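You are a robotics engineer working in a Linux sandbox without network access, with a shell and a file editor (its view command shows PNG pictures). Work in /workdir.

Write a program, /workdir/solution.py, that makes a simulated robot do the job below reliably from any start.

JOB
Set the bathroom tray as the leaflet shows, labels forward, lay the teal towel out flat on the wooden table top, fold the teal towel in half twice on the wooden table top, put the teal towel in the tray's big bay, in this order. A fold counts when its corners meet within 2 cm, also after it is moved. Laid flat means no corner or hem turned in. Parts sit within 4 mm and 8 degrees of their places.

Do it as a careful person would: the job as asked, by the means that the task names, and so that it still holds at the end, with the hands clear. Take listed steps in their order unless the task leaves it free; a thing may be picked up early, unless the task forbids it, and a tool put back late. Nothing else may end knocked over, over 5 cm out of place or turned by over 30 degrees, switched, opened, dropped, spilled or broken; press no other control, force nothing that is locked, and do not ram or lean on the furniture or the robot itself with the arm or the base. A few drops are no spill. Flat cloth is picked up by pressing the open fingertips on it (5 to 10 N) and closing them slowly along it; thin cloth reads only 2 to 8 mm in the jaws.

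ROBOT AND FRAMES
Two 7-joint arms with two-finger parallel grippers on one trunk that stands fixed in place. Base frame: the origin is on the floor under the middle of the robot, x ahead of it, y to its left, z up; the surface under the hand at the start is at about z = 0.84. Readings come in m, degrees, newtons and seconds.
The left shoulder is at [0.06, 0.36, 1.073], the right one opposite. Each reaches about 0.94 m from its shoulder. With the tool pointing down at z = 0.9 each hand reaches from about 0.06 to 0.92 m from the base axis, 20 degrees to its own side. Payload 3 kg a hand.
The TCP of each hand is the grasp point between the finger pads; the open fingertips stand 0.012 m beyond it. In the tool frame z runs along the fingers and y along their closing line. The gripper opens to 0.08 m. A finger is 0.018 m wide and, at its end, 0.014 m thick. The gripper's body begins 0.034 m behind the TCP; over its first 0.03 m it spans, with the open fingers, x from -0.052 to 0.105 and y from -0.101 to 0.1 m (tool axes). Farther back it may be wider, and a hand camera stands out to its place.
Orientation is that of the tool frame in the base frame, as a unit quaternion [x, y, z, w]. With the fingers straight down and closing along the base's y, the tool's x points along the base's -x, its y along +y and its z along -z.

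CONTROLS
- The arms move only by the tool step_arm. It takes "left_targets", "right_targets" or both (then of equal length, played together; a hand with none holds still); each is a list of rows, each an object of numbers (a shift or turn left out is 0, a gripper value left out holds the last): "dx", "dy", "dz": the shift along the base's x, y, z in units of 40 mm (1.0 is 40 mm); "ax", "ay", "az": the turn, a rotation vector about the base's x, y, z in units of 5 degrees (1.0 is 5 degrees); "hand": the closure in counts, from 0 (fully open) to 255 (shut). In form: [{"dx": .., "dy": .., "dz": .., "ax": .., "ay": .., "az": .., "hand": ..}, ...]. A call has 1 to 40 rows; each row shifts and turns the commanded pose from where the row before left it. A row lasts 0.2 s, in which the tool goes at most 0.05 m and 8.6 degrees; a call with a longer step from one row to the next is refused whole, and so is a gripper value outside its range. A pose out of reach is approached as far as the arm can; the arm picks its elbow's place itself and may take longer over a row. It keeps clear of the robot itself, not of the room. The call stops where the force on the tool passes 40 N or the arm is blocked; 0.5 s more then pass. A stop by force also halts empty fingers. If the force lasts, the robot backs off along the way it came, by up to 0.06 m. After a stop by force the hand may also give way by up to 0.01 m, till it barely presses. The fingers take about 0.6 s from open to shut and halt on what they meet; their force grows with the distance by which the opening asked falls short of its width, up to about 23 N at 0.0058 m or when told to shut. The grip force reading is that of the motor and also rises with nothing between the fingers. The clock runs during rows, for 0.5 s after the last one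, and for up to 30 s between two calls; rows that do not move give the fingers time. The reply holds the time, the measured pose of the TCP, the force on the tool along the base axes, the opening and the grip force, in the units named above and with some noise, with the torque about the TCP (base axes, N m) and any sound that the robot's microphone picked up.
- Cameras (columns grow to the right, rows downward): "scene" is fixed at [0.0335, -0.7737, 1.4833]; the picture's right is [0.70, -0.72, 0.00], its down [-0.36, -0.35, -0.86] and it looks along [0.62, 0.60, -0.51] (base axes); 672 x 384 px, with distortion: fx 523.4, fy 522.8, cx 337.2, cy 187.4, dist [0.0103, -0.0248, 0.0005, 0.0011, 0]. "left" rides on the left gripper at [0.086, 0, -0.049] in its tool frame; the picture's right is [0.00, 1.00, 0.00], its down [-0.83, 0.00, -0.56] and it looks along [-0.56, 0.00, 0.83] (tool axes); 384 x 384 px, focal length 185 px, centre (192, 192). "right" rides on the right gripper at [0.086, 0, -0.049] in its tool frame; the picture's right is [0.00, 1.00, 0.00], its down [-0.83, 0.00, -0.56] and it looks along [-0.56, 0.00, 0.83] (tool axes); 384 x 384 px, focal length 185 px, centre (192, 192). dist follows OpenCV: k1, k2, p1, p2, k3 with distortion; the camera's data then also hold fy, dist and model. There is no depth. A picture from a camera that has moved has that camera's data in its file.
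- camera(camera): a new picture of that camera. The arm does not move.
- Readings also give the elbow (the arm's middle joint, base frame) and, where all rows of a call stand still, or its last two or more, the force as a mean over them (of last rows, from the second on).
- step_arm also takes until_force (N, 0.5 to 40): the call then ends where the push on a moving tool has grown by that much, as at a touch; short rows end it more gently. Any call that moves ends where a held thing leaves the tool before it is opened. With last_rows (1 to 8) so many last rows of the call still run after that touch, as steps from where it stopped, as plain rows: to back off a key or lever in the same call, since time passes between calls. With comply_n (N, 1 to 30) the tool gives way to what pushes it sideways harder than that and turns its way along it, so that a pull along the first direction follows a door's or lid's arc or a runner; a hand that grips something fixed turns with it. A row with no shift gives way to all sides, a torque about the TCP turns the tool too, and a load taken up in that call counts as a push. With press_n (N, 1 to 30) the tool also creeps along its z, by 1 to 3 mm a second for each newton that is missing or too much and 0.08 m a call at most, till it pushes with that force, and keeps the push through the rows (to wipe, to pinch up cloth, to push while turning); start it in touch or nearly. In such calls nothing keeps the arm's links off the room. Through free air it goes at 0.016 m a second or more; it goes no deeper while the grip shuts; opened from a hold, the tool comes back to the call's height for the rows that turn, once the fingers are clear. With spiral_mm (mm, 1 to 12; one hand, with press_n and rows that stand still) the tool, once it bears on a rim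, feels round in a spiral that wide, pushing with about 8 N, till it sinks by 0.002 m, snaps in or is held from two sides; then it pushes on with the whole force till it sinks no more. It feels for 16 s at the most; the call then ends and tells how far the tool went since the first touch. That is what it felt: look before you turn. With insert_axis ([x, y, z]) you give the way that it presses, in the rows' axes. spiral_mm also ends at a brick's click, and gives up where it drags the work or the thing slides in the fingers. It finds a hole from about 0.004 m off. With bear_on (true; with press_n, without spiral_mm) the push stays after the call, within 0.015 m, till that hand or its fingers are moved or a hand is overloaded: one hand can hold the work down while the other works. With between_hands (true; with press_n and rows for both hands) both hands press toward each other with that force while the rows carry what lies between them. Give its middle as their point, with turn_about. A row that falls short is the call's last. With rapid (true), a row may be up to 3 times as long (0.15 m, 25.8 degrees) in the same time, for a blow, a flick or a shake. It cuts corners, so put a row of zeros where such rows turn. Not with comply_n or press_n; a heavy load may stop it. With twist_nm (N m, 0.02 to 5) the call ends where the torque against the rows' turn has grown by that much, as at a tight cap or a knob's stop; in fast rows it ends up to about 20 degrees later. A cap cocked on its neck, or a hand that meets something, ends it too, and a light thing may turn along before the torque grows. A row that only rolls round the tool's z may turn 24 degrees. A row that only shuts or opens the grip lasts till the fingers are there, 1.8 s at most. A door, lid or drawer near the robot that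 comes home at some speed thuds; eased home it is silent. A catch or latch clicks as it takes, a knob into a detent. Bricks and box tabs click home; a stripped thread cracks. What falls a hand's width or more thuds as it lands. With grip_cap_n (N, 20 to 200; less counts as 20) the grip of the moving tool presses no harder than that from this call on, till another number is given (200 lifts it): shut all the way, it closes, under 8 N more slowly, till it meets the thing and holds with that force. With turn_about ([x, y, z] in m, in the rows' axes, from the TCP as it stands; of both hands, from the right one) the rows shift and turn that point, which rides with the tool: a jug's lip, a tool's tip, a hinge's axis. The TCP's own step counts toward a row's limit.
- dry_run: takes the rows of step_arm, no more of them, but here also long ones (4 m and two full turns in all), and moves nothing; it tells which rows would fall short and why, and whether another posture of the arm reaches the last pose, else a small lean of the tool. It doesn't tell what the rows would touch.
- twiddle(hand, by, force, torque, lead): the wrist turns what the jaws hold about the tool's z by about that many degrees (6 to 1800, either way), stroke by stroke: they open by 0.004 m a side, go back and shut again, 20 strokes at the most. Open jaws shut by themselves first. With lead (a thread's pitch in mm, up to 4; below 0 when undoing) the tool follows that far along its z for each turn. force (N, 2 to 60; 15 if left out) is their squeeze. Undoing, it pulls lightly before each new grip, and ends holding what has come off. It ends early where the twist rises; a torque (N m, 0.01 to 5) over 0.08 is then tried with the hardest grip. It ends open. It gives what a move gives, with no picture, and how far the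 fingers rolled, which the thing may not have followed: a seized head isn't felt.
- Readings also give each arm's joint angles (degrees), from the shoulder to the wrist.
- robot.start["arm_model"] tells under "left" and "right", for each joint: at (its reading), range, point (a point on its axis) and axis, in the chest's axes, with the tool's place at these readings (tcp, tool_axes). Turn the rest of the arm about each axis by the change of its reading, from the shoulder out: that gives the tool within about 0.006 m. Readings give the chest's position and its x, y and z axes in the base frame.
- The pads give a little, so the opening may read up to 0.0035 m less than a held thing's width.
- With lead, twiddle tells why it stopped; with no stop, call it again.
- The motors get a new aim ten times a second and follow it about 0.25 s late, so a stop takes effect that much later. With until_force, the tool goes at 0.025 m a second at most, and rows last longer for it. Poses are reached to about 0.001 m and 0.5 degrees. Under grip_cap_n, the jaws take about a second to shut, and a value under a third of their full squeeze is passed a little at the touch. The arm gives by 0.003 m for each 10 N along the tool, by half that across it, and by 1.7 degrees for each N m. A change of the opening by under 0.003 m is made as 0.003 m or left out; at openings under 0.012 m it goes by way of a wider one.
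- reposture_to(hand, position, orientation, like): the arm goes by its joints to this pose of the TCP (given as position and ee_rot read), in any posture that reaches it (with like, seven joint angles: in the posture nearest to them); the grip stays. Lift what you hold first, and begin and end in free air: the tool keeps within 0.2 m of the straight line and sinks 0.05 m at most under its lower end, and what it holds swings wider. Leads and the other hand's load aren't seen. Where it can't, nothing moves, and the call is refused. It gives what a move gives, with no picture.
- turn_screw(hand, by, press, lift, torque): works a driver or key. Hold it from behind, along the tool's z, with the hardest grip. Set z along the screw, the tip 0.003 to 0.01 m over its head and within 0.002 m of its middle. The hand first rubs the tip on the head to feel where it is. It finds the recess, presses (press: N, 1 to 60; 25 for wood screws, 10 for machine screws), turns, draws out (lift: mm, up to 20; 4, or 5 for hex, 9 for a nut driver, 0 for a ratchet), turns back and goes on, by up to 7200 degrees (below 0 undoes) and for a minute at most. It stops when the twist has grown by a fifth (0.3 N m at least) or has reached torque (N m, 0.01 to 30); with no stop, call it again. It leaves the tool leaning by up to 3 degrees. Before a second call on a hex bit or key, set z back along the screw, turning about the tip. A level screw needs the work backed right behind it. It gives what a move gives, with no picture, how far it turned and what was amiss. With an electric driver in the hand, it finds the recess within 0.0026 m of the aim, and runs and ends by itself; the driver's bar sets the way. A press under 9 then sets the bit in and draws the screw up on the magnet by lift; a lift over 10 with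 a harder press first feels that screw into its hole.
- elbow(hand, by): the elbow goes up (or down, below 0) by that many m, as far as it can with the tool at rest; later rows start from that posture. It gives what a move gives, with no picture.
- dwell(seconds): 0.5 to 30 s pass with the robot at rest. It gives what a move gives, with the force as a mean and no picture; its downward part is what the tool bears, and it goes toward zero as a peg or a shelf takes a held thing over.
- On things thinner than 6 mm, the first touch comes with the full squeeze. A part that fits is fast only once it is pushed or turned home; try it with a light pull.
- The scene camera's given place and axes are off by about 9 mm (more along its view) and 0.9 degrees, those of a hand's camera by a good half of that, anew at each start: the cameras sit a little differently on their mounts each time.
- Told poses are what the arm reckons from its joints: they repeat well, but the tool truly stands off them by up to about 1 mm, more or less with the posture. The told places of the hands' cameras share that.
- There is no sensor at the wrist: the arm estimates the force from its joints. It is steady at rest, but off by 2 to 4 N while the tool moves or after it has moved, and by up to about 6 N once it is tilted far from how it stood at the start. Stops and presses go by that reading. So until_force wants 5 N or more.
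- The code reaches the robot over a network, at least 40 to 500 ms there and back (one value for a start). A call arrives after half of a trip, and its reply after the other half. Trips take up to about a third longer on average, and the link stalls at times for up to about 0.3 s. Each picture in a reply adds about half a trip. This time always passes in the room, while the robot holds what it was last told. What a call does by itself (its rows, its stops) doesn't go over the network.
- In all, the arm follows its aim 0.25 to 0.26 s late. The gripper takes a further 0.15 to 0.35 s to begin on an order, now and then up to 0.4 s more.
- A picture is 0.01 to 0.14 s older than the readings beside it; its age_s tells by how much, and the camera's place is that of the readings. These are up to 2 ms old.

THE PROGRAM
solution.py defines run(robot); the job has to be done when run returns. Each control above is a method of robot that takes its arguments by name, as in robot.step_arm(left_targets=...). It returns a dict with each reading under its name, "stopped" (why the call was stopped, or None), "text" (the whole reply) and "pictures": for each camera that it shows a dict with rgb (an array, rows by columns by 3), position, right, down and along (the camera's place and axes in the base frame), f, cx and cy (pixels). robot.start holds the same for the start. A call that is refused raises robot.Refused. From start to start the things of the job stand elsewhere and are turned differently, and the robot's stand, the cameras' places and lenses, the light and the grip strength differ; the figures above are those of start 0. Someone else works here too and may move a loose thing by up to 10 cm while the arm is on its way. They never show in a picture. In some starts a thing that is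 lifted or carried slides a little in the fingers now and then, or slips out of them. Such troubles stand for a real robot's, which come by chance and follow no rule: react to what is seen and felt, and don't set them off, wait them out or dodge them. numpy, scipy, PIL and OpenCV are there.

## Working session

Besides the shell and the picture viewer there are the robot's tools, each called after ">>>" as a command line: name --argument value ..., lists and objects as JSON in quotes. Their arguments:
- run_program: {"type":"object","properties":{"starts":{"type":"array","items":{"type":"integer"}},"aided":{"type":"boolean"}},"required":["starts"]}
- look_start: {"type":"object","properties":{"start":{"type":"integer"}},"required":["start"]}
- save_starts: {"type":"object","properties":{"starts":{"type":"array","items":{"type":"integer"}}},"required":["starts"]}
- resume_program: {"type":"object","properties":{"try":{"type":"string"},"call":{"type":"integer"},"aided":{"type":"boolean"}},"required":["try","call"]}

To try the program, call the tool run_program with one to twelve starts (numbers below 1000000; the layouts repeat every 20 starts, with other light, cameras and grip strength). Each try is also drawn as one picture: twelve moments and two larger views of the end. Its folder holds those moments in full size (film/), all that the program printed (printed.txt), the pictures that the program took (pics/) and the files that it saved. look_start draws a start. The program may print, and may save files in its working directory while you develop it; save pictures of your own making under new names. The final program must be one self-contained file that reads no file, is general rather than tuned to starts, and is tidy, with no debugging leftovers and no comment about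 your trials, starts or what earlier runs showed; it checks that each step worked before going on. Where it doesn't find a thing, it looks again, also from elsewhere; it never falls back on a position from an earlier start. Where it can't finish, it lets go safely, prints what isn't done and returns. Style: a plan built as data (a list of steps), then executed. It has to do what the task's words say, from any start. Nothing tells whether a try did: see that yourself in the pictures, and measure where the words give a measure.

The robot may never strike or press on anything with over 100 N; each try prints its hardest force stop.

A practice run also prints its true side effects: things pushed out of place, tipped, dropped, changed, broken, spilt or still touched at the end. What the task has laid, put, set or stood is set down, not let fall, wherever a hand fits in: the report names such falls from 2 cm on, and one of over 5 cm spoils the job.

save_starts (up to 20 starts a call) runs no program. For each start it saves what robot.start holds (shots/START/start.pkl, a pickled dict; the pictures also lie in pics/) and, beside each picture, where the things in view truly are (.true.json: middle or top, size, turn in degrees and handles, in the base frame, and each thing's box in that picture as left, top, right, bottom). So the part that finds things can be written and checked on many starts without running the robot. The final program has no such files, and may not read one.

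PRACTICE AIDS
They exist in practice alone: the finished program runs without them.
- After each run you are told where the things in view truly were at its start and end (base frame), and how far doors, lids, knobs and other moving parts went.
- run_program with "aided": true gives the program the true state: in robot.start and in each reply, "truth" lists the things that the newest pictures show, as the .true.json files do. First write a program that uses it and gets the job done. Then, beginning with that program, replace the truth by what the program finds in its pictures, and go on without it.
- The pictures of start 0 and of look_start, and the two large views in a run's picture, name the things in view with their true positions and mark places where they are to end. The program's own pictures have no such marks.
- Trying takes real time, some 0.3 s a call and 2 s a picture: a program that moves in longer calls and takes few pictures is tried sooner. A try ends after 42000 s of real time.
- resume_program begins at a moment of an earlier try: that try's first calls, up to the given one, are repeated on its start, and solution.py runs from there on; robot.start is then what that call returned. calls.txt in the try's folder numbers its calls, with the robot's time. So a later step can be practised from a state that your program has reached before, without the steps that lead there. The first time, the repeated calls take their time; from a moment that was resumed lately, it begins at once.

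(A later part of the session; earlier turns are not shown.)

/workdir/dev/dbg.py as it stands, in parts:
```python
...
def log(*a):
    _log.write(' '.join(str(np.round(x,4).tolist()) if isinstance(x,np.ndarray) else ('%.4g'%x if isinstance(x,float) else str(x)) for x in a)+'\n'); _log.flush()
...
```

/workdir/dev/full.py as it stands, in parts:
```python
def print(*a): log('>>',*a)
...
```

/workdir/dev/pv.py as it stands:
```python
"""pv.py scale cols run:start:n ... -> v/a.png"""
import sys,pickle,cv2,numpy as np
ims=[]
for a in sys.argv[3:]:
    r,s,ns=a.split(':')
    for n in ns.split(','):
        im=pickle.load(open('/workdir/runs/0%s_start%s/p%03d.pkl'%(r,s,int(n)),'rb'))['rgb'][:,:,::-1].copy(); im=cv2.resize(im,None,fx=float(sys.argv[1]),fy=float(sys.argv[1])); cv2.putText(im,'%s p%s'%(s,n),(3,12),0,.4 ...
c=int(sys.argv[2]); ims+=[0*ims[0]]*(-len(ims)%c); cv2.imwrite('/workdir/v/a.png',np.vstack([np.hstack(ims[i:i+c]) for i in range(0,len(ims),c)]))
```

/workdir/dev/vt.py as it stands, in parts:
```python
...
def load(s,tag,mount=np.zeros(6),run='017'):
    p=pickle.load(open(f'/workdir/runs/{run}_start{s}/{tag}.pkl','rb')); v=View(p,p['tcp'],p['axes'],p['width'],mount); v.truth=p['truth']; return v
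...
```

>>> run_program --starts '[507,510,514,516]' --aided true

```text
start 507: the program ran to its end; ended at 179 s after 126 calls; force stops 0; side effects: none; picture: runs/030_start507/film.png
truly, at the start (base frame, m): shampoo refill middle [0.629, -0.134, 0.894], turned -60.0 degrees; shower gel refill middle [0.645, -0.051, 0.894], turned 66.0 degrees; body lotion refill middle [0.516, -0.208, 0.888], turned -154.0 degrees; tooth mug middle [0.55, -0.04, 0.887], turned -90.0 degrees; china soap dish middle [0.555, -0.132, 0.856], turned -10.0 degrees; lemon soap middle [0.467, -0.055, 0.856], turned -102.0 degrees; mug cover middle [0.465, -0.14, 0.854], turned -90.0 degrees; teal towel middle [0.561, -0.437, 0.86], its own corners [[0.641, -0.348, 0.843], [0.567, -0.422, 0.843], [0.389, -0.402, 0.843], [0.569, -0.599, 0.843]], 35% lying open; wooden table top top [0.795, -0.45, 0.84], turned -90.0 degrees; tray's big bay top [0.555, -0.086, 0.846], turned -90.0 degrees; wooden bathroom tray middle [0.555, -0.04, 0.855], turned -90.0 degrees; yellow t-shirt middle [0.518, 0.257, 0.89], its own corners (two of the hem, then the upper outer ends) [[0.51, 0.337, 0.858], [0.521, 0.266, 0.857], [0.42, 0.208, 0.857], [0.594, 0.312, 0.857]], the middle of its top edge [0.494, 0.17, 0.864], 20% lying open; small blue tub middle [0.509, 0.261, 0.894], turned -90.0 degrees; stud press lever middle [0.906, -0.09, 1.162], turned to -0.0 degrees (shut 0.0, open 38.0); face towel middle [0.82, 0.23, 1.039], its own corners [[0.952, 0.164, 1.037], [0.951, 0.169, 1.042], [0.69, 0.17, 1.043], [0.691, 0.166, 1.037]], 52% lying open; laundry scale pan middle [0.82, 0.23, 1.035], slid to 0.0003 (shut 0.0, open 0.03)
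truly, at the end (base frame, m): shampoo refill middle [0.664, 0.058, 0.894], turned -92.0 degrees; shower gel refill middle [0.618, -0.01, 0.877], turned 43.0 degrees; body lotion refill middle [0.516, -0.208, 0.888], turned -154.0 degrees; tooth mug middle [0.55, -0.04, 0.887], turned -90.0 degrees; china soap dish middle [0.555, -0.132, 0.856], turned -10.0 degrees; lemon soap middle [0.467, -0.055, 0.856], turned -102.0 degrees; mug cover middle [0.465, -0.14, 0.854], turned -90.0 degrees; teal towel middle [0.561, -0.437, 0.86], its own corners [[0.641, -0.348, 0.843], [0.567, -0.422, 0.843], [0.389, -0.402, 0.843], [0.569, -0.599, 0.843]], 35% lying open; wooden table top top [0.795, -0.45, 0.84], turned -90.0 degrees; tray's big bay top [0.555, -0.086, 0.846], turned -90.0 degrees; small cream tub middle [0.522, 0.451, 0.902], turned -90.0 degrees; yellow t-shirt middle [0.518, 0.257, 0.89], its own corners (two of the hem, then the upper outer ends) [[0.51, 0.337, 0.858], [0.521, 0.266, 0.857], [0.42, 0.208, 0.857], [0.594, 0.312, 0.857]], the middle of its top edge [0.494, 0.17, 0.864], 20% lying open; small blue tub middle [0.509, 0.261, 0.894], turned -90.0 degrees
truly, parts that move: stud press lever turns from 0 (shut) to 38 (open) degrees: -0 at the start, -0 to -0 on the way, -0 at the end; laundry scale pan slides from 0 (shut) to 30 (open) mm: 0.3 at the start, 0.3 to 0.3 on the way, 0.3 at the end; stud press ram slides from 0 (shut) to 46 (open) mm: -0 at the start, -0 to -0 on the way, -0 at the end

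start 510: the program ran to its end; ended at 662 s after 351 calls; force stops 0; side effects: none; picture: runs/030_start510/film.png
truly, at the start (base frame, m): shampoo refill middle [0.49, -0.007, 0.888], turned 51.0 degrees; shower gel refill middle [0.591, 0.19, 0.894], turned -13.0 degrees; body lotion refill middle [0.583, 0.044, 0.894], turned 118.0 degrees; tooth mug middle [0.515, 0.175, 0.887], turned -179.0 degrees; china soap dish middle [0.505, 0.068, 0.856], turned -10.0 degrees; lemon soap middle [0.409, -0.043, 0.85], turned -155.0 degrees; mug cover middle [0.415, 0.06, 0.854], turned -90.0 degrees; teal towel middle [0.511, -0.237, 0.86], its own corners [[0.591, -0.148, 0.843], [0.517, -0.222, 0.843], [0.339, -0.202, 0.843], [0.519, -0.399, 0.843]], 35% lying open; wooden table top top [0.745, -0.25, 0.84], turned -90.0 degrees; tray's big bay top [0.505, 0.114, 0.846], turned -90.0 degrees; stud press lever middle [0.856, 0.11, 1.162], turned to -0.0 degrees (shut 0.0, open 38.0); stud press ram middle [0.905, 0.11, 0.986], slid to -0.0 (shut 0.0, open 0.046); press stud middle [0.78, 0.125, 0.842], turned 90.0 degrees; press stud middle [0.78, 0.09, 0.842], turned 90.0 degrees; press stud middle [0.78, 0.055, 0.842], turned 90.0 degrees; press stud middle [0.78, 0.02, 0.842], turned 90.0 degrees
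truly, at the end (base frame, m): body lotion refill middle [0.531, 0.258, 0.894], turned -89.0 degrees; tooth mug middle [0.477, 0.259, 0.887], turned -133.0 degrees; teal towel middle [0.482, -0.2, 0.853], its own corners [[0.449, -0.235, 0.87], [0.571, -0.221, 0.85], [0.565, -0.333, 0.843], [0.505, -0.296, 0.857]], 35% lying open; wooden table top top [0.745, -0.25, 0.84], turned -90.0 degrees; small blue tub middle [0.459, 0.461, 0.894], turned -90.0 degrees
truly, parts that move: stud press lever turns from 0 (shut) to 38 (open) degrees: -0 at the start, -0 to -0 on the way, -0 at the end; stud press ram slides from 0 (shut) to 46 (open) mm: -0 at the start, -0 to -0 on the way, -0 at the end; laundry scale pan slides from 0 (shut) to 30 (open) mm: 0.3 at the start, 0.3 to 0.3 on the way, 0.3 at the end; spray bottle trigger turns from 0 (shut) to 20 (open) degrees: -0 at the start, -0 to -0 on the way, -0 at the end

start 514: the program ran to its end; ended at 489 s after 310 calls; force stops 0; side effects: none; picture: runs/030_start514/film.png
truly, at the start (base frame, m): shampoo refill middle [0.45, -0.059, 0.888], turned 149.0 degrees; shower gel refill middle [0.54, 0.145, 0.894], turned -111.0 degrees; body lotion refill middle [0.54, 0.062, 0.894], turned -70.0 degrees; tooth mug middle [0.45, 0.11, 0.887], turned -90.0 degrees; china soap dish middle [0.455, 0.018, 0.856], turned -10.0 degrees; lemon soap middle [0.356, 0.013, 0.856], turned 164.0 degrees; mug cover middle [0.36, -0.082, 0.848], turned -153.0 degrees; teal towel middle [0.461, -0.287, 0.86], its own corners [[0.541, -0.198, 0.843], [0.467, -0.272, 0.843], [0.289, -0.252, 0.843], [0.469, -0.449, 0.843]], 35% lying open; wooden table top top [0.695, -0.3, 0.84], turned -90.0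 degrees; tray's big bay top [0.455, 0.064, 0.846], turned -90.0 degrees; film sleeve middle [0.6, -0.6, 0.84], its own corners [[0.66, -0.68, 0.84], [0.66, -0.52, 0.84], [0.54, -0.52, 0.84], [0.54, -0.68, 0.84]], 100% lying open; bathroom tray leaflet middle [0.795, -0.425, 0.973], turned -90.0 degrees; wooden bathroom tray middle [0.455, 0.11, 0.855], turned -90.0 degrees
truly, at the end (base frame, m): shampoo refill middle [0.565, 0.208, 0.894], turned -90.0 degrees; shower gel refill middle [0.523, 0.208, 0.894], turned -90.0 degrees; body lotion refill middle [0.48, 0.208, 0.894], turned -90.0 degrees; tooth mug middle [0.428, 0.209, 0.887], turned -90.0 degrees; china soap dish middle [0.35, 0.208, 0.872], turned 90.0 degrees; lemon soap middle [0.351, 0.21, 0.883], turned -90.0 degrees; mug cover middle [0.428, 0.209, 0.923], turned 177.0 degrees; teal towel middle [0.471, -0.296, 0.856], its own corners [[0.506, -0.37, 0.843], [0.419, -0.287, 0.843], [0.322, -0.132, 0.843], [0.516, -0.292, 0.872]], 33% lying open; wooden table top top [0.695, -0.3, 0.84], turned -90.0 degrees; tray's big bay top [0.455, 0.064, 0.846], turned -90.0 degrees; small cream tub middle [0.422, 0.601, 0.902], turned -90.0 degrees; small blue tub middle [0.409, 0.411, 0.894], turned -90.0 degrees; face towel middle [0.72, 0.38, 1.039], its own corners [[0.852, 0.314, 1.037], [0.851, 0.319, 1.042], [0.59, 0.32, 1.043], [0.591, 0.316, 1.037]], 52% lying open; laundry scale pan middle [0.72, 0.38, 1.035], slid to 0.0003 (shut 0.0, open 0.03); film sleeve middle [0.6, -0.6, 0.84], its own corners [[0.66, -0.68, 0.84], [0.66, -0.52, 0.84], [0.54, -0.52, 0.84], [0.54, -0.68, 0.84]], 100% lying open
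truly, parts that move: stud press lever turns from 0 (shut) to 38 (open) degrees: -0 at the start, -0 to -0 on the way, -0 at the end; stud press ram slides from 0 (shut) to 46 (open) mm: -0 at the start, -0 to -0 on the way, -0 at the end; laundry scale pan slides from 0 (shut) to 30 (open) mm: 0.3 at the start, 0.3 to 0.3 on the way, 0.3 at the end; spray bottle trigger turns from 0 (shut) to 20 (open) degrees: -0 at the start, -0 to -0 on the way, -0 at the end

start 516: the program ran to its end; ended at 653 s after 346 calls; force stops 0; side effects: none; picture: runs/030_start516/film.png
truly, at the start (base frame, m): shampoo refill middle [0.54, -0.145, 0.894], turned -60.0 degrees; shower gel refill middle [0.521, -0.028, 0.894], turned 88.0 degrees; body lotion refill middle [0.54, -0.088, 0.894], turned -70.0 degrees; tooth mug middle [0.45, -0.04, 0.887], turned -90.0 degrees; china soap dish middle [0.455, -0.132, 0.856], turned -10.0 degrees; lemon soap middle [0.367, -0.055, 0.856], turned -102.0 degrees; mug cover middle [0.365, -0.14, 0.854], turned -90.0 degrees; teal towel middle [0.461, -0.437, 0.86], its own corners [[0.541, -0.348, 0.843], [0.467, -0.422, 0.843], [0.289, -0.402, 0.843], [0.469, -0.599, 0.843]], 35% lying open; wooden table top top [0.695, -0.45, 0.84], turned -90.0 degrees; tray's big bay top [0.455, -0.086, 0.846], turned -90.0 degrees; stud press lever middle [0.806, -0.09, 1.162], turned to -0.0 degrees (shut 0.0, open 38.0); face towel middle [0.72, 0.23, 1.039], its own corners [[0.852, 0.164, 1.037], [0.851, 0.169, 1.042], [0.59, 0.17, 1.043], [0.591, 0.166, 1.037]], 52% lying open; laundry scale pan middle [0.72, 0.23, 1.035], slid to 0.0003 (shut 0.0, open 0.03); stud press ram middle [0.855, -0.09, 0.986],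 slid to -0.0 (shut 0.0, open 0.046); wooden bathroom tray middle [0.455, -0.04, 0.855], turned -90.0 degrees; press stud middle [0.73, -0.075, 0.842], turned 90.0 degrees
truly, at the end (base frame, m): shampoo refill middle [0.566, 0.059, 0.894], turned -89.0 degrees; shower gel refill middle [0.524, 0.059, 0.894], turned -89.0 degrees; body lotion refill middle [0.482, 0.059, 0.894], turned -91.0 degrees; tooth mug middle [0.426, 0.059, 0.887], turned -119.0 degrees; china soap dish middle [0.352, 0.059, 0.872], turned 90.0 degrees; lemon soap middle [0.352, 0.059, 0.883], turned -90.0 degrees; mug cover middle [0.426, 0.06, 0.923], turned -90.0 degrees; teal towel middle [0.455, -0.396, 0.854], its own corners [[0.538, -0.284, 0.845], [0.454, -0.422, 0.843], [0.316, -0.572, 0.843], [0.442, -0.375, 0.859]], 39% lying open; wooden table top top [0.695, -0.45, 0.84], turned -90.0 degrees; tray's big bay top [0.455, -0.086, 0.846], turned -90.0 degrees; yellow t-shirt middle [0.418, 0.257, 0.89], its own corners (two of the hem, then the upper outer ends) [[0.41, 0.337, 0.858], [0.421, 0.265, 0.857], [0.32, 0.208, 0.857], [0.494, 0.312, 0.857]], the middle of its top edge [0.394, 0.17, 0.864], 20% lying open; small blue tub middle [0.409, 0.261, 0.894], turned -90.0 degrees
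truly, parts that move: stud press lever turns from 0 (shut) to 38 (open) degrees: -0 at the start, -0 to -0 on the way, -0 at the end; laundry scale pan slides from 0 (shut) to 30 (open) mm: 0.3 at the start, 0.1 to 0.3 on the way, 0.1 at the end; stud press ram slides from 0 (shut) to 46 (open) mm: -0 at the start, -0 to -0 on the way, -0 at the end
```

```bash
cd /workdir; grep -vE "JOINTS|^tray |straighten| loc " runs/030_start507/log.txt | cut -c1-200 | head -60; ls runs/030_start507/*.png
```

```text
   unseen
>> done: find the tray and its parts
   unseen
t18 TRANSFER left orange bottle cost 0.7 yaw 6->-15 lean 0 to (26 98 6)
  took w 0.0215 [0.2, -0.1, -0.4, 0.2, -0.1, 0.2]
  p6 inhand (0 1 0) -8 TILT1 w 0.0215
  landed [0.0, 0.0] 0
   unseen
   unseen
t54 TRANSFER right orange bottle cost 6.8 yaw 115->105 lean 50 to (110 99 6)
  took w 0.0212 [0.2, 1.0, 0.5, 0.0, 0.1, 0.0]
  p14 inhand (1 -2 1) 1 TILT1 w 0.0211
  landed [0.0, 0.0] 0.2
>> done: set the orange bottle
   unseen
   unseen
   unseen
   unseen
t97 TRANSFER left green bottle cost 0.6 yaw -56->-15 lean 0 to (26 98 6)
   RAISE ['run:1788', 'execute:1770', 'set:1258', 'take:1167']
>> setback: set the green bottle: the green bottle is not in the fingers
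   at [544, -103, 938, -57, 0, 0] [340, -499, 1179, 10, 0, 0] 0 0.08
   unseen
   unseen
   RAISE ['execute:1770', 'set:1254', 'approach:1154', 'next_transfer:1127']
>> setback: set the green bottle: no grip on the green bottle was found
   at [341, 500, 1180, -10, 0, 0] [784, -439, 1005, -17, 0, 0] 0.08 0.04
   unseen
   RAISE ['execute:1770', 'set:1254', 'approach:1145', 'next_transfer:1127']
>> setback: set the green bottle: no grip on the green bottle was found
   at [589, -99, 1100, -185, 0, 0] [340, -500, 1180, 10, 0, 0] 0.08 0.08
   unseen
   RAISE ['execute:1770', 'set:1254', 'approach:1145', 'next_transfer:1127']
>> setback: set the green bottle: no grip on the green bottle was found
   at [589, -99, 1099, -185, 0, 0] [340, -500, 1180, 10, 0, 0] 0.08 0.08
   unseen
   RAISE ['execute:1770', 'set:1254', 'approach:1145', 'next_transfer:1127']
>> setback: set the green bottle: no grip on the green bottle was found
   at [589, -96, 1100, -185, 0, 0] [340, -500, 1180, 10, 0, 0] 0.08 0.08
   unseen
>> not done: set the green bottle, set the pink bottle, set the soap dish, set the soap, set the mug, set the mug cover, check the tray, lay the towel flat, fold the towel once, fold the towel again, 
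END real 649
runs/030_start507/film.png
runs/030_start507/s25_fail.png
runs/030_start507/s31_fail.png
runs/030_start507/s36_fail.png
runs/030_start507/s41_fail.png
runs/030_start507/s46_fail.png
```

```bash
cd /workdir; cat > dev/tl.sh <<'E'
#!/bin/bash
# tl.sh run start [from] [count]: towel part of a log
sed -n '/^CHECK/,$p' /workdir/runs/0$1_start$2/log.txt | grep -vE "JOINTS|^tray |straighten| loc " | sed -E "s/ 84[23]\)/)/g; s/front .*//; s/; the commanded pose is now the measured one//; s/ \(the readings are from after the stop\)//; s/out of reach, approached as far as the arm can//" | cut -c1-${W:-170} | tail -n +${3:-1} | head -${4:-50}
E
chmod +x dev/tl.sh; for s in 510 514 516; do echo == $s; dev/tl.sh 30 $s 1 36; done
```

```text
== 510
CHECK t501/2017 (0 0 0) 0 (0 0 0) 0 (0 1 0) -1 (0 0 0) (-1 1 0) -1 (-1 -1 0) 0 (0 0 1)
>> done: check the tray
 p66 look t504 (591 -148) (517 -222) (339 -202) (519 -399) 0.35
    quad (340 -200) (455 -369) (621 -244) (603 -128) sides (205 207 118 273) bow 58 area 409 True 
  p67 corner left (-1 0) flaw 2.0 true(-1 2)
  p68 corner right (2 -3) flaw 0.5 true(2 -2)
  pinch [369, -216, 855, -5, 0, 0] [509, -377, 857, 147, -15, 10]
  held 0.0074 0.007 pinch t518
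DRAG_OPEN
  held 0.0063 0.0043 carry t522
  held 0.0063 0.0043 carry t524
  held 0.0061 0.0043 carry t529
  p69 corner right (-50 29) flaw 1.3 true(1 49)
   RAISE ['drag_open:1596', 'aim:1512', 'corner_near:1473']
>> setback: lay the towel flat: the towel's corner is not where it should be
   at [299, -62, 865, 2, 0, -15] [585, -24, 915, 26, 0, 0] 0.0061 0.047
LET_GO
TRAIL
 p72 look t560 (605 -280) (586 -185 846) (361 -98 852) (614 -167 872) 0.37
    quad (342 -87) (342 -102) (636 -337) (674 -147) sides (15 377 193 337) bow 36 area 433 True 
TOW
  pinch [633, -302, 855, 73, 0, 0]
  held 0.0103 pinch t567
TRAIL
 p73 look t579 (449 -235 870) (571 -221 850) (565 -333) (505 -296 857) 0.35
    quad (355 -107) (490 -372) (573 -353) (531 -99) sides (297 85 258 177) bow 32 area 416 True 
   RAISE ['lay_flat:1647', 'take_hem:1562', 'aim:1512', 'corner_near:1473']
>> setback: lay the towel flat: the towel's corner is not where it should be
   at [385, -107, 916, 29, 0, 0] [490, -346, 918, 119, -9, 16] 0.0466 0.0475
LET_GO
 p76 look t591 (449 -235 870) (571 -221 850) (565 -333) (505 -296 857) 0.35
    quad (355 -107) (490 -372) (573 -354) (536 -101) sides (298 85 256 182) bow 28 area 416 True 
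   RAISE ['lay_flat:1647', 'take_hem:1562', 'aim:1512', 'corner_near:1473']
>> setback: lay the towel flat: the towel's corner is not where it should be
   at [385, -105, 916, 27, 0, 0] [490, -347, 917, 119, -9, 16] 0.0466 0.0475
LET_GO
== 514
CHECK t349/1329 (-1 0 0) 0 (-1 0 0) 0 (0 0 0) 0 (-2 -1 0) (0 -2 0) 0 (1 0 0) 0 (-2 -1 1)
>> done: check the tray
 p60 look t351 (541 -198) (467 -272) (289 -252) (469 -449) 0.35
    quad (288 -249) (403 -417) (570 -294) (552 -174) sides (204 208 121 275) bow 60 area 404 True 
  p61 corner left (1 -1) flaw 2.0 true(0 3)
  p62 corner right (2 -3) flaw 0.5 true(1 0)
  pinch [321, -265, 856, -5, -2, 0] [458, -426, 857, 147, -15, 10]
  held 0.0066 0.0061 pinch t365
DRAG_OPEN
  held 0.0061 0.0058 carry t370
  held 0.0061 0.0058 carry t371
  held 0.0061 0.0058 carry t375
   RAISE ['lay_flat:1649', 'drag_open:1594', 'corner_near:1473']
>> setback: lay the towel flat: the towel's corner is not where it should be
   at [247, -113, 865, 2, 0, -15] [592, -322, 1050, 45, 0, 0] 0.0061 0.0801
LET_GO
TRAIL
 p65 look t398 (552 -330) (493 -208) (318 -141) (532 -177 872) 0.32
    quad (314 -144) (312 -146) (552 -375) (596 -224) sides (3 332 158 293) bow 74 area 361 True 
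TOW
  pinch [337, -169, 855, 113, 0, 0]
  held 0.0066 pinch t409
TRAIL
 p66 look t421 (506 -370) (419 -287) (322 -132) (516 -292 872) 0.33
    quad (324 -132) (485 -441) (591 -315) (390 -143) sides (348 166 265 66) bow 31 area 378 True 
  p67 corner left (-1 -2) flaw 1.2 true(0 -1)
   RAISE ['lay_flat:1647', 'take_hem:1562', 'aim:1512', 'corner_near:1473']
>> setback: lay the towel flat: the towel's corner is not where it should be
   at [335, -161, 915, 87, 0, 0] [539, -256, 918, 181, -18, 0] 0.0469 0.0466
LET_GO
 p70 look t431 (506 -370) (419 -287) (322 -132) (516 -292 872) 0.33
    quad (324 -133) (485 -442) (593 -316) (389 -143) sides (349 167 267 66) bow 31 area 378 True 
  p71 corner left (0 -2) flaw 1.0 true(0 -2)
   RAISE ['lay_flat:1647', 'take_hem:1562', 'aim:1512', 'corner_near:1473']
>> setback: lay the towel flat: the towel's corner is not where it should be
   at [335, -161, 915, 88, 0, 0] [541, -255, 918, 182, -18, 0] 0.0469 0.0466
== 516
CHECK t356/1402 (-1 1 0) -1 (-1 1 0) -1 (-1 1 0) 1 (1 1 0) (0 0 0) 0 (0 0 0) 0 (1 0 1)
>> done: check the tray
 p56 look t358 (541 -348) (467 -422) (289 -402) (469 -599) 0.35
    quad (289 -399) (407 -570) (571 -444) (554 -326) sides (208 206 120 275) bow 57 area 408 True 
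  p57 corner left (-2 0) flaw 2.1 true(-1 4)
  p58 corner right (2 -3) flaw 0.6 true(2 -1)
  pinch [320, -413, 862, -8, -6, -10] [459, -577, 857, 148, -15, 10]
  held 0 0.0062 pinch t373
   RAISE ['take_hem:1563', 'pinch:1525', 'check_held:1530']
>> setback: lay the towel flat: the left hand does not hold all that it should of the towel
   at [319, -415, 857, -7, -6, -10] [459, -576, 858, 147, -15, 10] 0 0.0062
LET_GO
 p60 look t382 (541 -348) (467 -422) (296 -382) (467 -612) 0.38
    quad (296 -380) (414 -575) (523 -533) (554 -325) sides (228 117 210 264) bow 49 area 447 True 
  p61 corner left (-1 0) flaw 1.2 true(-1 2)
  p62 corner right (-2 -2) flaw 0.4 true(-1 1)
  pinch [325, -393, 858, -1, -5, -4] [455, -588, 857, 147, -15, 10]
  held 0.0026 0.0044 pinch t392
DRAG_OPEN
  held 0.0024 0.0042 carry t396
  held 0.0024 0.0042 carry t397
  held 0.0024 0.0042 carry t401
  p63 corner right (-27 30) flaw 1.8 true(8 32)
   RAISE ['drag_open:1596', 'aim:1512', 'corner_near:1473']
>> setback: lay the towel flat: the towel's corner is not where it should be
   at [203, -261, 864, 2, 0, -15] [511, -224, 916, 28, 0, 0] 0.0024 0.047
LET_GO
TRAIL
   NOTE ['left hand : row 3 (row 3: the arm would meet the other arm; short by 0.006 m and 0.0 degrees)'] w 0.0024 0.05
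   NOTE ['left hand : row 1 (row 1: the arm would meet the other arm; short by 0.041 m and 0.0 degrees)'] w 0.0604 0.06
 p66 look t423 (557 -511) (522 -231) (241 -262 752) (322 -406 855) 0.57
    quad (246 -224) (318 -403) (557 -507) (529 -211) sides (192 261 298 283) bow 30 area 667 True 
  p67 corner left (13 -5) flaw 1.4 true(21 16)
  p68 corner right (0 -3) flaw 0.3 true(0 1)
  pinch [521, -234, 855, 14, 0, 0] [548, -486, 857, 80, 3, 18]
  held 0.0062 0.004 pinch t436
```

```bash
cd /workdir; python3 dev/pv.py 0.86 4 30:510:69,70,72,73 30:514:63,65,66,68 30:516:60,63,64,66; cp v/a.png v/b.png; grep -E " loc green|inhand" runs/030_start507/log.txt | cut -c1-100 | head -20; python3 - <<'E'
import cv2,numpy as np,pickle
D='/workdir/runs/030_start507/'
L=lambda n: pickle.load(open(D+'p%03d.pkl'%n,'rb'))
for n in range(17,31):
    try: p=L(n); print(n,p['hand'],p['caller'],p['truth']['shower gel refill']['centre'],p['truth']['shower gel refill'].get('tilt'),np.round(p['tcp'],3))
    except Exception as e: pass
E
```

```text
 p4 loc green bottle (1 1 0) -5 q0.77/1.15
  p6 inhand (0 1 0) -8 TILT1 w 0.0215
 p9 loc green bottle (-70 -75 0) -160 q0.98/0.95
  p14 inhand (1 -2 1) 1 TILT1 w 0.0211
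 p17 loc green bottle NOT FOUND
 p21 loc green bottle (-48 -111 17) -137 TILT70 q0.70/0.71
 p22 loc green bottle (-62 -111 17) -158 TILT70 q0.77/0.74
 p23 loc green bottle (-75 -101 17) -174 TILT70 q0.94/0.78
 p24 loc green bottle (-73 -93 17) -174 TILT70 q0.85/0.80
 p29 loc green bottle NOT FOUND
 p29 loc green bottle (166 -430 11) 165 TILT70 q0.87/0.48
 p30 loc green bottle (284 -381 11) -128 TILT70 q0.95/0.56
 p35 loc green bottle (289 -376 11) -128 TILT70 q0.94/0.42
 p40 loc green bottle (293 -380 11) -128 TILT70 q0.93/0.44
 p45 loc green bottle (296 -385 11) -128 TILT70 q0.93/0.43
 p50 loc green bottle (296 -385 11) -128 TILT70 q0.93/0.44
17 left confirm [0.618, -0.01, 0.877] 70 [ 0.574 -0.126  1.013]
18 left view_tray [0.618, -0.01, 0.877] 70 [ 0.556 -0.088  1.17 ]
19 left view_tray [0.618, -0.01, 0.877] 70 [ 0.518 -0.039  1.08 ]
20 left view_tray [0.618, -0.01, 0.877] 70 [ 0.56  -0.009  1.099]
21 left view_tray [0.618, -0.01, 0.877] 70 [ 0.589 -0.1    1.1  ]
22 left confirm [0.618, -0.01, 0.877] 70 [ 0.57  -0.122  1.013]
23 left confirm [0.618, -0.01, 0.877] 70 [ 0.556 -0.12   1.013]
24 left confirm [0.618, -0.01, 0.877] 70 [ 0.543 -0.112  1.013]
26 left view_tray [0.618, -0.01, 0.877] 70 [ 0.556 -0.09   1.17 ]
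27 left view_tray [0.618, -0.01, 0.877] 70 [ 0.518 -0.038  1.08 ]
28 left view_tray [0.618, -0.01, 0.877] 70 [ 0.559 -0.01   1.1  ]
29 left view_tray [0.618, -0.01, 0.877] 70 [ 0.589 -0.099  1.1  ]
30 right confirm [0.618, -0.01, 0.877] 70 [ 0.784 -0.439  1.005]
```

View /workdir/v/b.png

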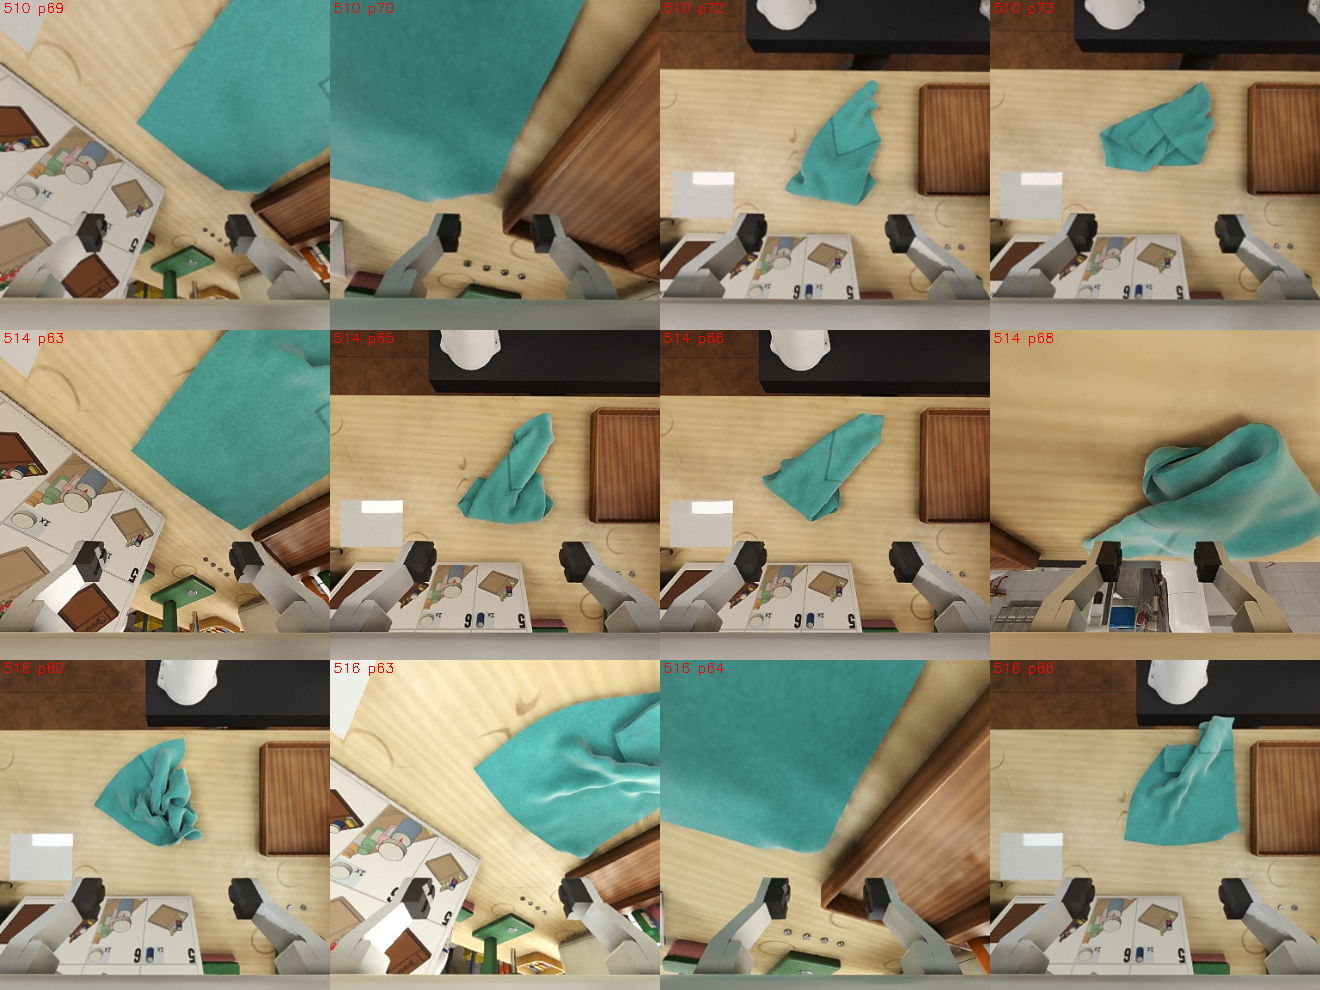

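```bash
cd /workdir; grep -vE "JOINTS|straighten" runs/030_start507/log.txt | cut -c1-120 | sed -n 1,36p;  python3 - <<'E'
import cv2,numpy as np,pickle
D='/workdir/runs/030_start507/'
for n in range(4,17):
    p=pickle.load(open(D+'p%03d.pkl'%n,'rb')); print(n,p['hand'],p['caller'],p['truth']['shower gel refill']['centre'],p['truth']['shower gel refill'].get('tilt'),np.round(p['tcp'],3))
E
python3 dev/pv.py 1.1 3 30:507:4,9,13,14,15,21
```

```text
tray left [0.556, -0.0398, 0.84, -0.1277] [0.0019, 0.0006, -0.0071, -0.0035, 0.0099, 0.0094]
 p4 loc orange bottle (0 0 0) -9 q0.75/0.94
   unseen
 p4 loc green bottle (1 1 0) -5 q0.77/1.15
 p4 loc pink bottle (1 1 0) -4 q0.87/1.00
 p4 loc mug (1 1 0) q0.81/1.26
 p4 loc soap (1 1 0) -0 q0.84/1.55
 p4 loc soap dish (1 1 0) 0 q0.88/1.45
 p4 loc mug cover (1 1 0) q0.93/1.72
>> done: find the tray and its parts
   unseen
 p5 loc orange bottle (0 1 0) -9 q0.54/1.19
t18 TRANSFER left orange bottle cost 0.7 yaw 6->-15 lean 0 to (26 98 6)
  took w 0.0215 [0.2, -0.1, -0.4, 0.2, -0.1, 0.2]
  p6 inhand (0 1 0) -8 TILT1 w 0.0215
  landed [0.0, 0.0] 0
 p8 loc orange bottle (1 2 0) 2 q0.68/1.23
   unseen
 p9 loc green bottle (-70 -75 0) -160 q0.98/0.95
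tray right [0.5552, -0.0396, 0.84, -0.0339] [-0.0015, -0.0041, -0.0072, -0.0081, -0.0021, 0.005]
   unseen
 p13 loc orange bottle (0 2 0) 2 q0.47/0.91
t54 TRANSFER right orange bottle cost 6.8 yaw 115->105 lean 50 to (110 99 6)
  took w 0.0212 [0.2, 1.0, 0.5, 0.0, 0.1, 0.0]
  p14 inhand (1 -2 1) 1 TILT1 w 0.0211
  landed [0.0, 0.0] 0.2
 p16 loc orange bottle (1 1 0) -2 q0.52/1.02
>> done: set the orange bottle
 p17 loc green bottle NOT FOUND
tray left [0.5552, -0.0396, 0.84, -0.0339] [0.0019, 0.0006, -0.0071, -0.0035, 0.0099, 0.0094]
 p21 loc orange bottle (1 1 0) 3 q0.60/0.93
   unseen
 p21 loc green bottle (-48 -111 17) -137 TILT70 q0.70/0.71
 p21 loc pink bottle (1 1 0) -3 q0.86/1.01
 p21 loc mug (2 2 0) q0.69/1.30
 p21 loc soap (1 1 0) -0 q0.85/1.52
4 left view_tray [0.645, -0.051, 0.894] 0 [ 0.586 -0.102  1.1  ]
5 left confirm [0.645, -0.051, 0.894] 0 [ 0.63  -0.134  1.013]
6 left carry [0.645, -0.051, 0.894] 0 [0.582 0.059 0.972]
7 left inspect [0.645, -0.051, 0.894] 0 [0.557 0.102 1.08 ]
8 left inspect [0.645, -0.051, 0.894] 0 [0.561 0.013 0.999]
9 left confirm [0.645, -0.051, 0.894] 0 [ 0.646 -0.049  1.013]
10 right view_tray [0.645, -0.051, 0.894] 0 [ 0.525 -0.09   1.09 ]
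11 right view_tray [0.645, -0.051, 0.894] 0 [ 0.576 -0.1    1.1  ]
12 right view_tray [0.645, -0.051, 0.894] 0 [0.505 0.01  1.04 ]
13 right confirm [0.645, -0.048, 0.894] 2 [0.597 0.027 0.964]
14 right carry [0.618, -0.01, 0.877] 70 [0.666 0.056 0.972]
15 left inspect [0.618, -0.01, 0.877] 70 [0.64  0.102 1.08 ]
16 left inspect [0.618, -0.01, 0.877] 70 [0.644 0.013 0.999]
```

View /workdir/v/a.png

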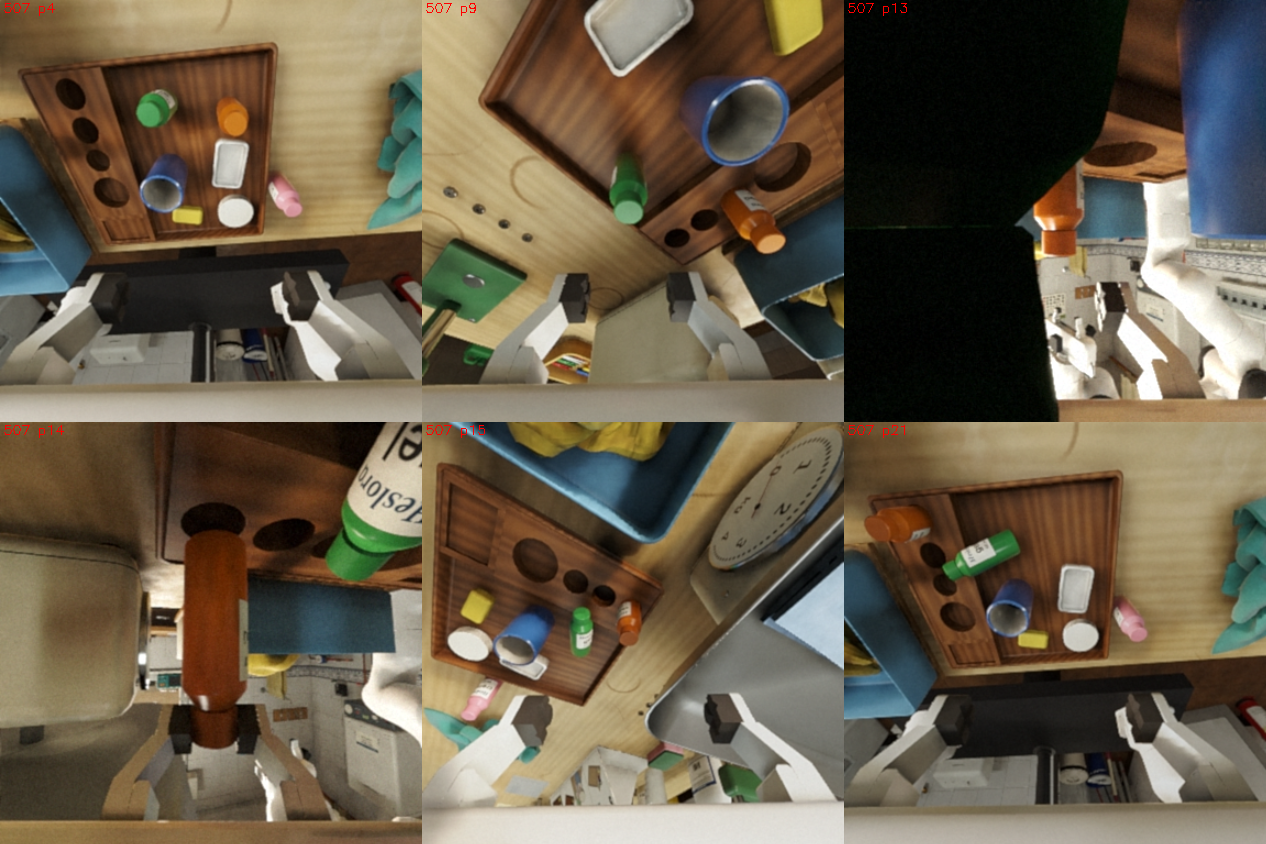

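```bash
cd /workdir; sed -n 190,332p dev/find.py; cat dev/t_loc.py
```

```text
def spot_part(views, part, chart, base, hidden):
    """The likeliest few rough places of the part on the chart.

    For each view, hidden marks the pixels that other things take up."""
    size = np.abs(part.outline).max() + 0.02
    size -= size % chart.cell
    stencil = Chart((-size, -size), (size + 1e-4, size + 1e-4), chart.cell)
    top = CAP if part.kind == "bottle" else part.outline
    levels = [(top, 1.0), (part.outline, 0.75), (part.outline, 0.4)] if part.height > 0.05 else [(top, 1.0)]
    images = [[np.where(mask, np.nan, image) for image in (view.colour(part.colour), part.colour_in(view))]
              for view, mask in zip(views, hidden)]

    def layer(which, share):
        seen = np.array([chart.of(view, image[which], base + share * part.height) for view, image in zip(views, images)])
        return (np.nansum(seen, 0) + 0.003) / (np.isfinite(seen).sum(0) + 0.01)

    def mean_over(image, mask):
        return cv2.filter2D(np.float32(image), -1, np.float32(mask / mask.sum()))

    layers = [layer(int(part.kind == "cup" or share < 0.7), share) for _, share in levels]
    turns, matches = range(0, 180, 10) if part.kind == "bar" else [0], []
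    for turn in turns:
        match = np.mean([mean_over(image, stencil.mask(turned(outline, turn)))
                         for image, (outline, _) in zip(layers, levels)], 0)
        if len(levels) == 1:
            inside = stencil.mask(turned(top, turn))
            match -= mean_over(layers[0], ndimage.binary_dilation(inside, iterations=round(0.008 / chart.cell)) & ~inside)
        matches.append(match)
    best, places = np.max(matches, 0), []
    while len(places) < 4 and best.max() > 0.3:
        index = np.unravel_index(best.argmax(), best.shape)
        places.append(np.r_[chart.place(index), base, turns[np.argmax([match[index] for match in matches])]])
        best[np.linalg.norm(chart.xy - places[-1][:2], axis=2) < 0.018] = 0.0
    return places


def likeness(views, part, place, hidden):
    """How well the part's silhouette at this place sets its colour off from what is around it, from 0 to 1."""
    sums = np.zeros((2, 2))
    for view, mask in zip(views, hidden):
        whole, inside = (view.mask(*part.solids(place, lowest)) for lowest in (0.0, 0.3 * part.height))
        around = ndimage.binary_dilation(whole, iterations=6) & ~ndimage.binary_dilation(whole, iterations=1)
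        for k, (zone, image) in enumerate(((inside, part.colour_in(view)), (around, view.colour(part.colour)))):
            values = image[zone & view.free & ~mask]
            sums[k] += values.sum(), len(values)
    return sums[0, 0] / (sums[0, 1] + 30) - sums[1, 0] / (sums[1, 1] + 10)


class Template:
    """The edges by which a part at about this place is known in these views: sharp ones, and the rim of its colour."""

    def __init__(self, views, part, place, hidden, lowest=0.0):
        self.sharp = [(view, *part.marks(view, place, mask)) for view, mask in zip(views, hidden)]
        self.rims = [(view, *view.outline(part.solids(place, lowest), 2.5), np.where(mask, np.nan, part.colour_in(view)))
                     for view, mask in zip(views, hidden)]

    def scores(self, moved):
        """How sharp the edges are, and how well the colour's rim is met, for each of the ways in which the points are moved."""
        sharp, rim = [], []
        for view, points, normals in self.sharp:
            if len(points):
                pixels = view.pixels(moved(points))
                slope = sum(view.sample(view.slopes[k], pixels) * normals[:, k, None] for k in (0, 1))
                sharp.append(np.nan_to_num(np.sqrt(np.linalg.norm(slope, axis=2) + 0.05), nan=0.4))
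        for view, points, normals, colour in self.rims:
            pixels = view.pixels(moved(points))
            rim.append(np.nan_to_num(view.sample(colour, pixels - 1.5 * normals) - view.sample(colour, pixels + 1.5 * normals), nan=0.2))
        rim = np.hstack(rim)
        sharp = np.hstack([np.zeros((len(rim), 5)), *sharp])
        return sharp.mean(1), rim.mean(1)


def grid(*ticks):
    return np.stack(np.meshgrid(*ticks, indexing="ij"), -1).reshape(-1, len(ticks))


def fit_part(views, part, place, hidden, window=0.012):
    """Shifts and turns the part to where its edges best meet those of the pictures; also tells how sharp they are."""
    place = place.copy()
    for step, count in ((0.001, round(window / 0.001)), (0.0005, 3), (0.0002, 3)):
        ticks = np.arange(-count, count + 1) * step
        shifts, template = grid(ticks, ticks, [0.0]), Template(views, part, place, hidden, 0.25 * part.height)
        options = []
        for turn in np.arange(-3, 4) * step * 2000 if part.kind == "bar" else [0.0]:
            sharp, rim = template.scores(lambda points: placed(points - place[:3], (*place[:3], turn)) + shifts[:, None])
            score = sharp + RIM_WEIGHT[part.colour] * rim - 2e-4 * np.linalg.norm(shifts, axis=1) - 1e-7 * abs(turn)
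            options.append((score.max(), sharp[score.argmax()], *shifts[score.argmax()], turn))
        place += max(options)[2:]
    return place, max(options)[1]


def fit_held(view, part, place, facing):
    """How far the foot of a held part hangs from this place, after it may have slid down and swung in the fingers."""
    template = Template([view], part, place, [np.zeros_like(view.free)])
    pivot, across = place[2] + part.grip, left_of(facing)
    spread = np.array([0.02, 0.01, 0.002] if part.height > 0.05 else [0.0, 0.0, 0.003])
    best, slides = np.zeros(4), np.arange(-0.002, 0.0161, 0.001)

    def moved(points, options):
        share = (pivot - points[:, 2]) / part.grip
        along, aside, shift, slide = options.T[..., None]
        level = (along * share + shift)[..., None] * facing + (aside * share)[..., None] * across
        return points + np.dstack([level, np.broadcast_to(-slide, level.shape[:2])])

    for scale, counts_ in ((1.0, (5, 3, 1)), (0.2, (3, 3, 2))):
        ticks = [np.unique(np.linspace(-1, 1, 2 * count + 1) * scale * size) for count, size in zip(counts_, spread)]
        options = best + grid(*ticks, slides if scale == 1.0 else np.arange(-2, 3) * 0.0005)
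        sharp, rim = template.scores(lambda points: moved(points, options))
        best = options[np.argmax(sharp + RIM_WEIGHT[part.colour] * rim - np.abs(options) @ [4.0, 4.0, 15.0, 4.0])]
    return moved(place[None, :3], best[None])[0, 0] - place[:3]


def label_band(view, part, place, hidden):
    """For each degree round the bottle: how squarely the camera sees it, how much it looks like paper, and its tint."""
    outward = disc(1.0, 360)
    wall = np.array([np.c_[place[:2] + 0.016 * outward, np.full(360, place[2] + z)]
                     for z in np.linspace(LABEL_BAND[0] + 0.004, LABEL_BAND[1] - 0.005, 12)])
    sight = view.origin - wall[6]
    layers = np.dstack([view.colour("label") - view.colour(part.colour), view.tones[..., :2] @ BOTTLE_TINTS[part.colour]])
    band = view.sample(np.where(hidden[..., None], np.nan, layers), view.pixels(wall))
    seen = np.isfinite(band).all(2)
    paper, tint = (np.where(seen[..., None], band, 0.0).sum(0) / np.maximum(seen.sum(0), 1)[:, None]).T
    facing = np.sum(sight[:, :2] * outward, 1) / np.linalg.norm(sight, axis=1)
    return np.maximum(facing - 0.2, 0.0) / np.linalg.norm(sight, axis=1) * (seen.sum(0) >= 8), paper, tint


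def label_heading(views, part, place, hidden):
    """The way that the bottle's label faces, and whether an upright edge of it was seen squarely."""
    angles = np.arange(360.0)
    bands = [label_band(view, part, fit_part([view], part, place, [mask], 0.003)[0], mask) for view, mask in zip(views, hidden)]
    votes = sum(weight * (paper - 0.15) for weight, paper, _ in bands)
    match = np.sign(LABEL_HALF_ARC - np.abs(wrap(angles[:, None] - angles))) @ votes
    rough = heading(disc(1.0, 360)[match >= match.max() - 0.02 * np.abs(votes).sum()].sum(0))
    edges = {-1: [], 1: []}
    for (weight, _, tint), side in itertools.product(bands, edges):
        step = side * sum(np.roll(tint, -k) - np.roll(tint, k) for k in range(1, 11)) / 10
        weight = np.minimum(np.roll(weight, 10), np.roll(weight, -10))
        offset = wrap(angles - rough - side * LABEL_HALF_ARC)
        best = np.argmax(ndimage.gaussian_filter1d(step * (weight > 0.05), 2.0, mode="wrap") * (np.abs(offset) <= 25))
        if step[best] > 0.2 and weight[best] > 0.3 and abs(offset[best]) < 25:
            edges[side].append((offset[best], weight[best] ** 2))
    offsets = [np.average([o for o, _ in seen], weights=[w for _, w in seen]) for seen in edges.values() if seen]
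    return (rough + np.mean(offsets), True) if offsets else (rough, False)
exec(open('/workdir/dev/t_label.py').read().split("if __name__")[0])
log=lambda *a:0
def one(d):
    L=[l for l in open(d+'/log.txt')]; E={}; out=[]
    rng=np.random.default_rng(1)
    for l in L:
        m=re.match(r' p(\d+) loc (.*?) (\(|NOT)',l)
        if not m: continue
        n=int(m[1]); part=[q for q in PARTS if q.name==m[2]][0]
        v,p=loadp(d+'/p%03d.pkl'%n)
        if p['caller']!='confirm': continue
        T=TraySetter(None,None); T.tray=T.first_tray=np.r_[TR['wooden bathroom tray']['centre'][:2],TABLE,TR['wooden bathroom tray']['yaw']+90]
        T.places={q:tplace(q) for q in PARTS if np.isfinite(tplace(q)[0])}
        if part not in T.places: continue
        t=T.places[part].copy(); T.fitted=lambda *a:0
        lean=math.degrees(math.acos(min(1,-v.tool[2,2])))
        ok=T.locate([v],part,t+[*rng.normal(0,.001,2),0,0],0.13*(lean<15))
        e=T.places[part]-t
        if not ok or np.linalg.norm(e[:2])>0.0022: out.append('%s p%d %s %s %s'%(d[-3:],n,part.name,mm(e[:3]) if ok else 'NO','strip' if T.is_on_strip(t) else ''))
        if ok and not(part.kind=='bottle' and T.is_on_strip(t)): E.setdefault(part.name,[]).append(np.linalg.norm(e[:2]))
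    return E,out
import multiprocessing as mp
A={}
for E,out in mp.Pool(2).map(one,sorted(glob.glob('/workdir/runs/0%s_*'%sys.argv[1]))):
    for k in E: A.setdefault(k,[]).extend(E[k])
    for o in out: print(o)
for k,e in A.items(): e=np.array(e)*1e3; print(k,len(e),'median %.1f max %.1f'%(np.median(e),e.max()))
```

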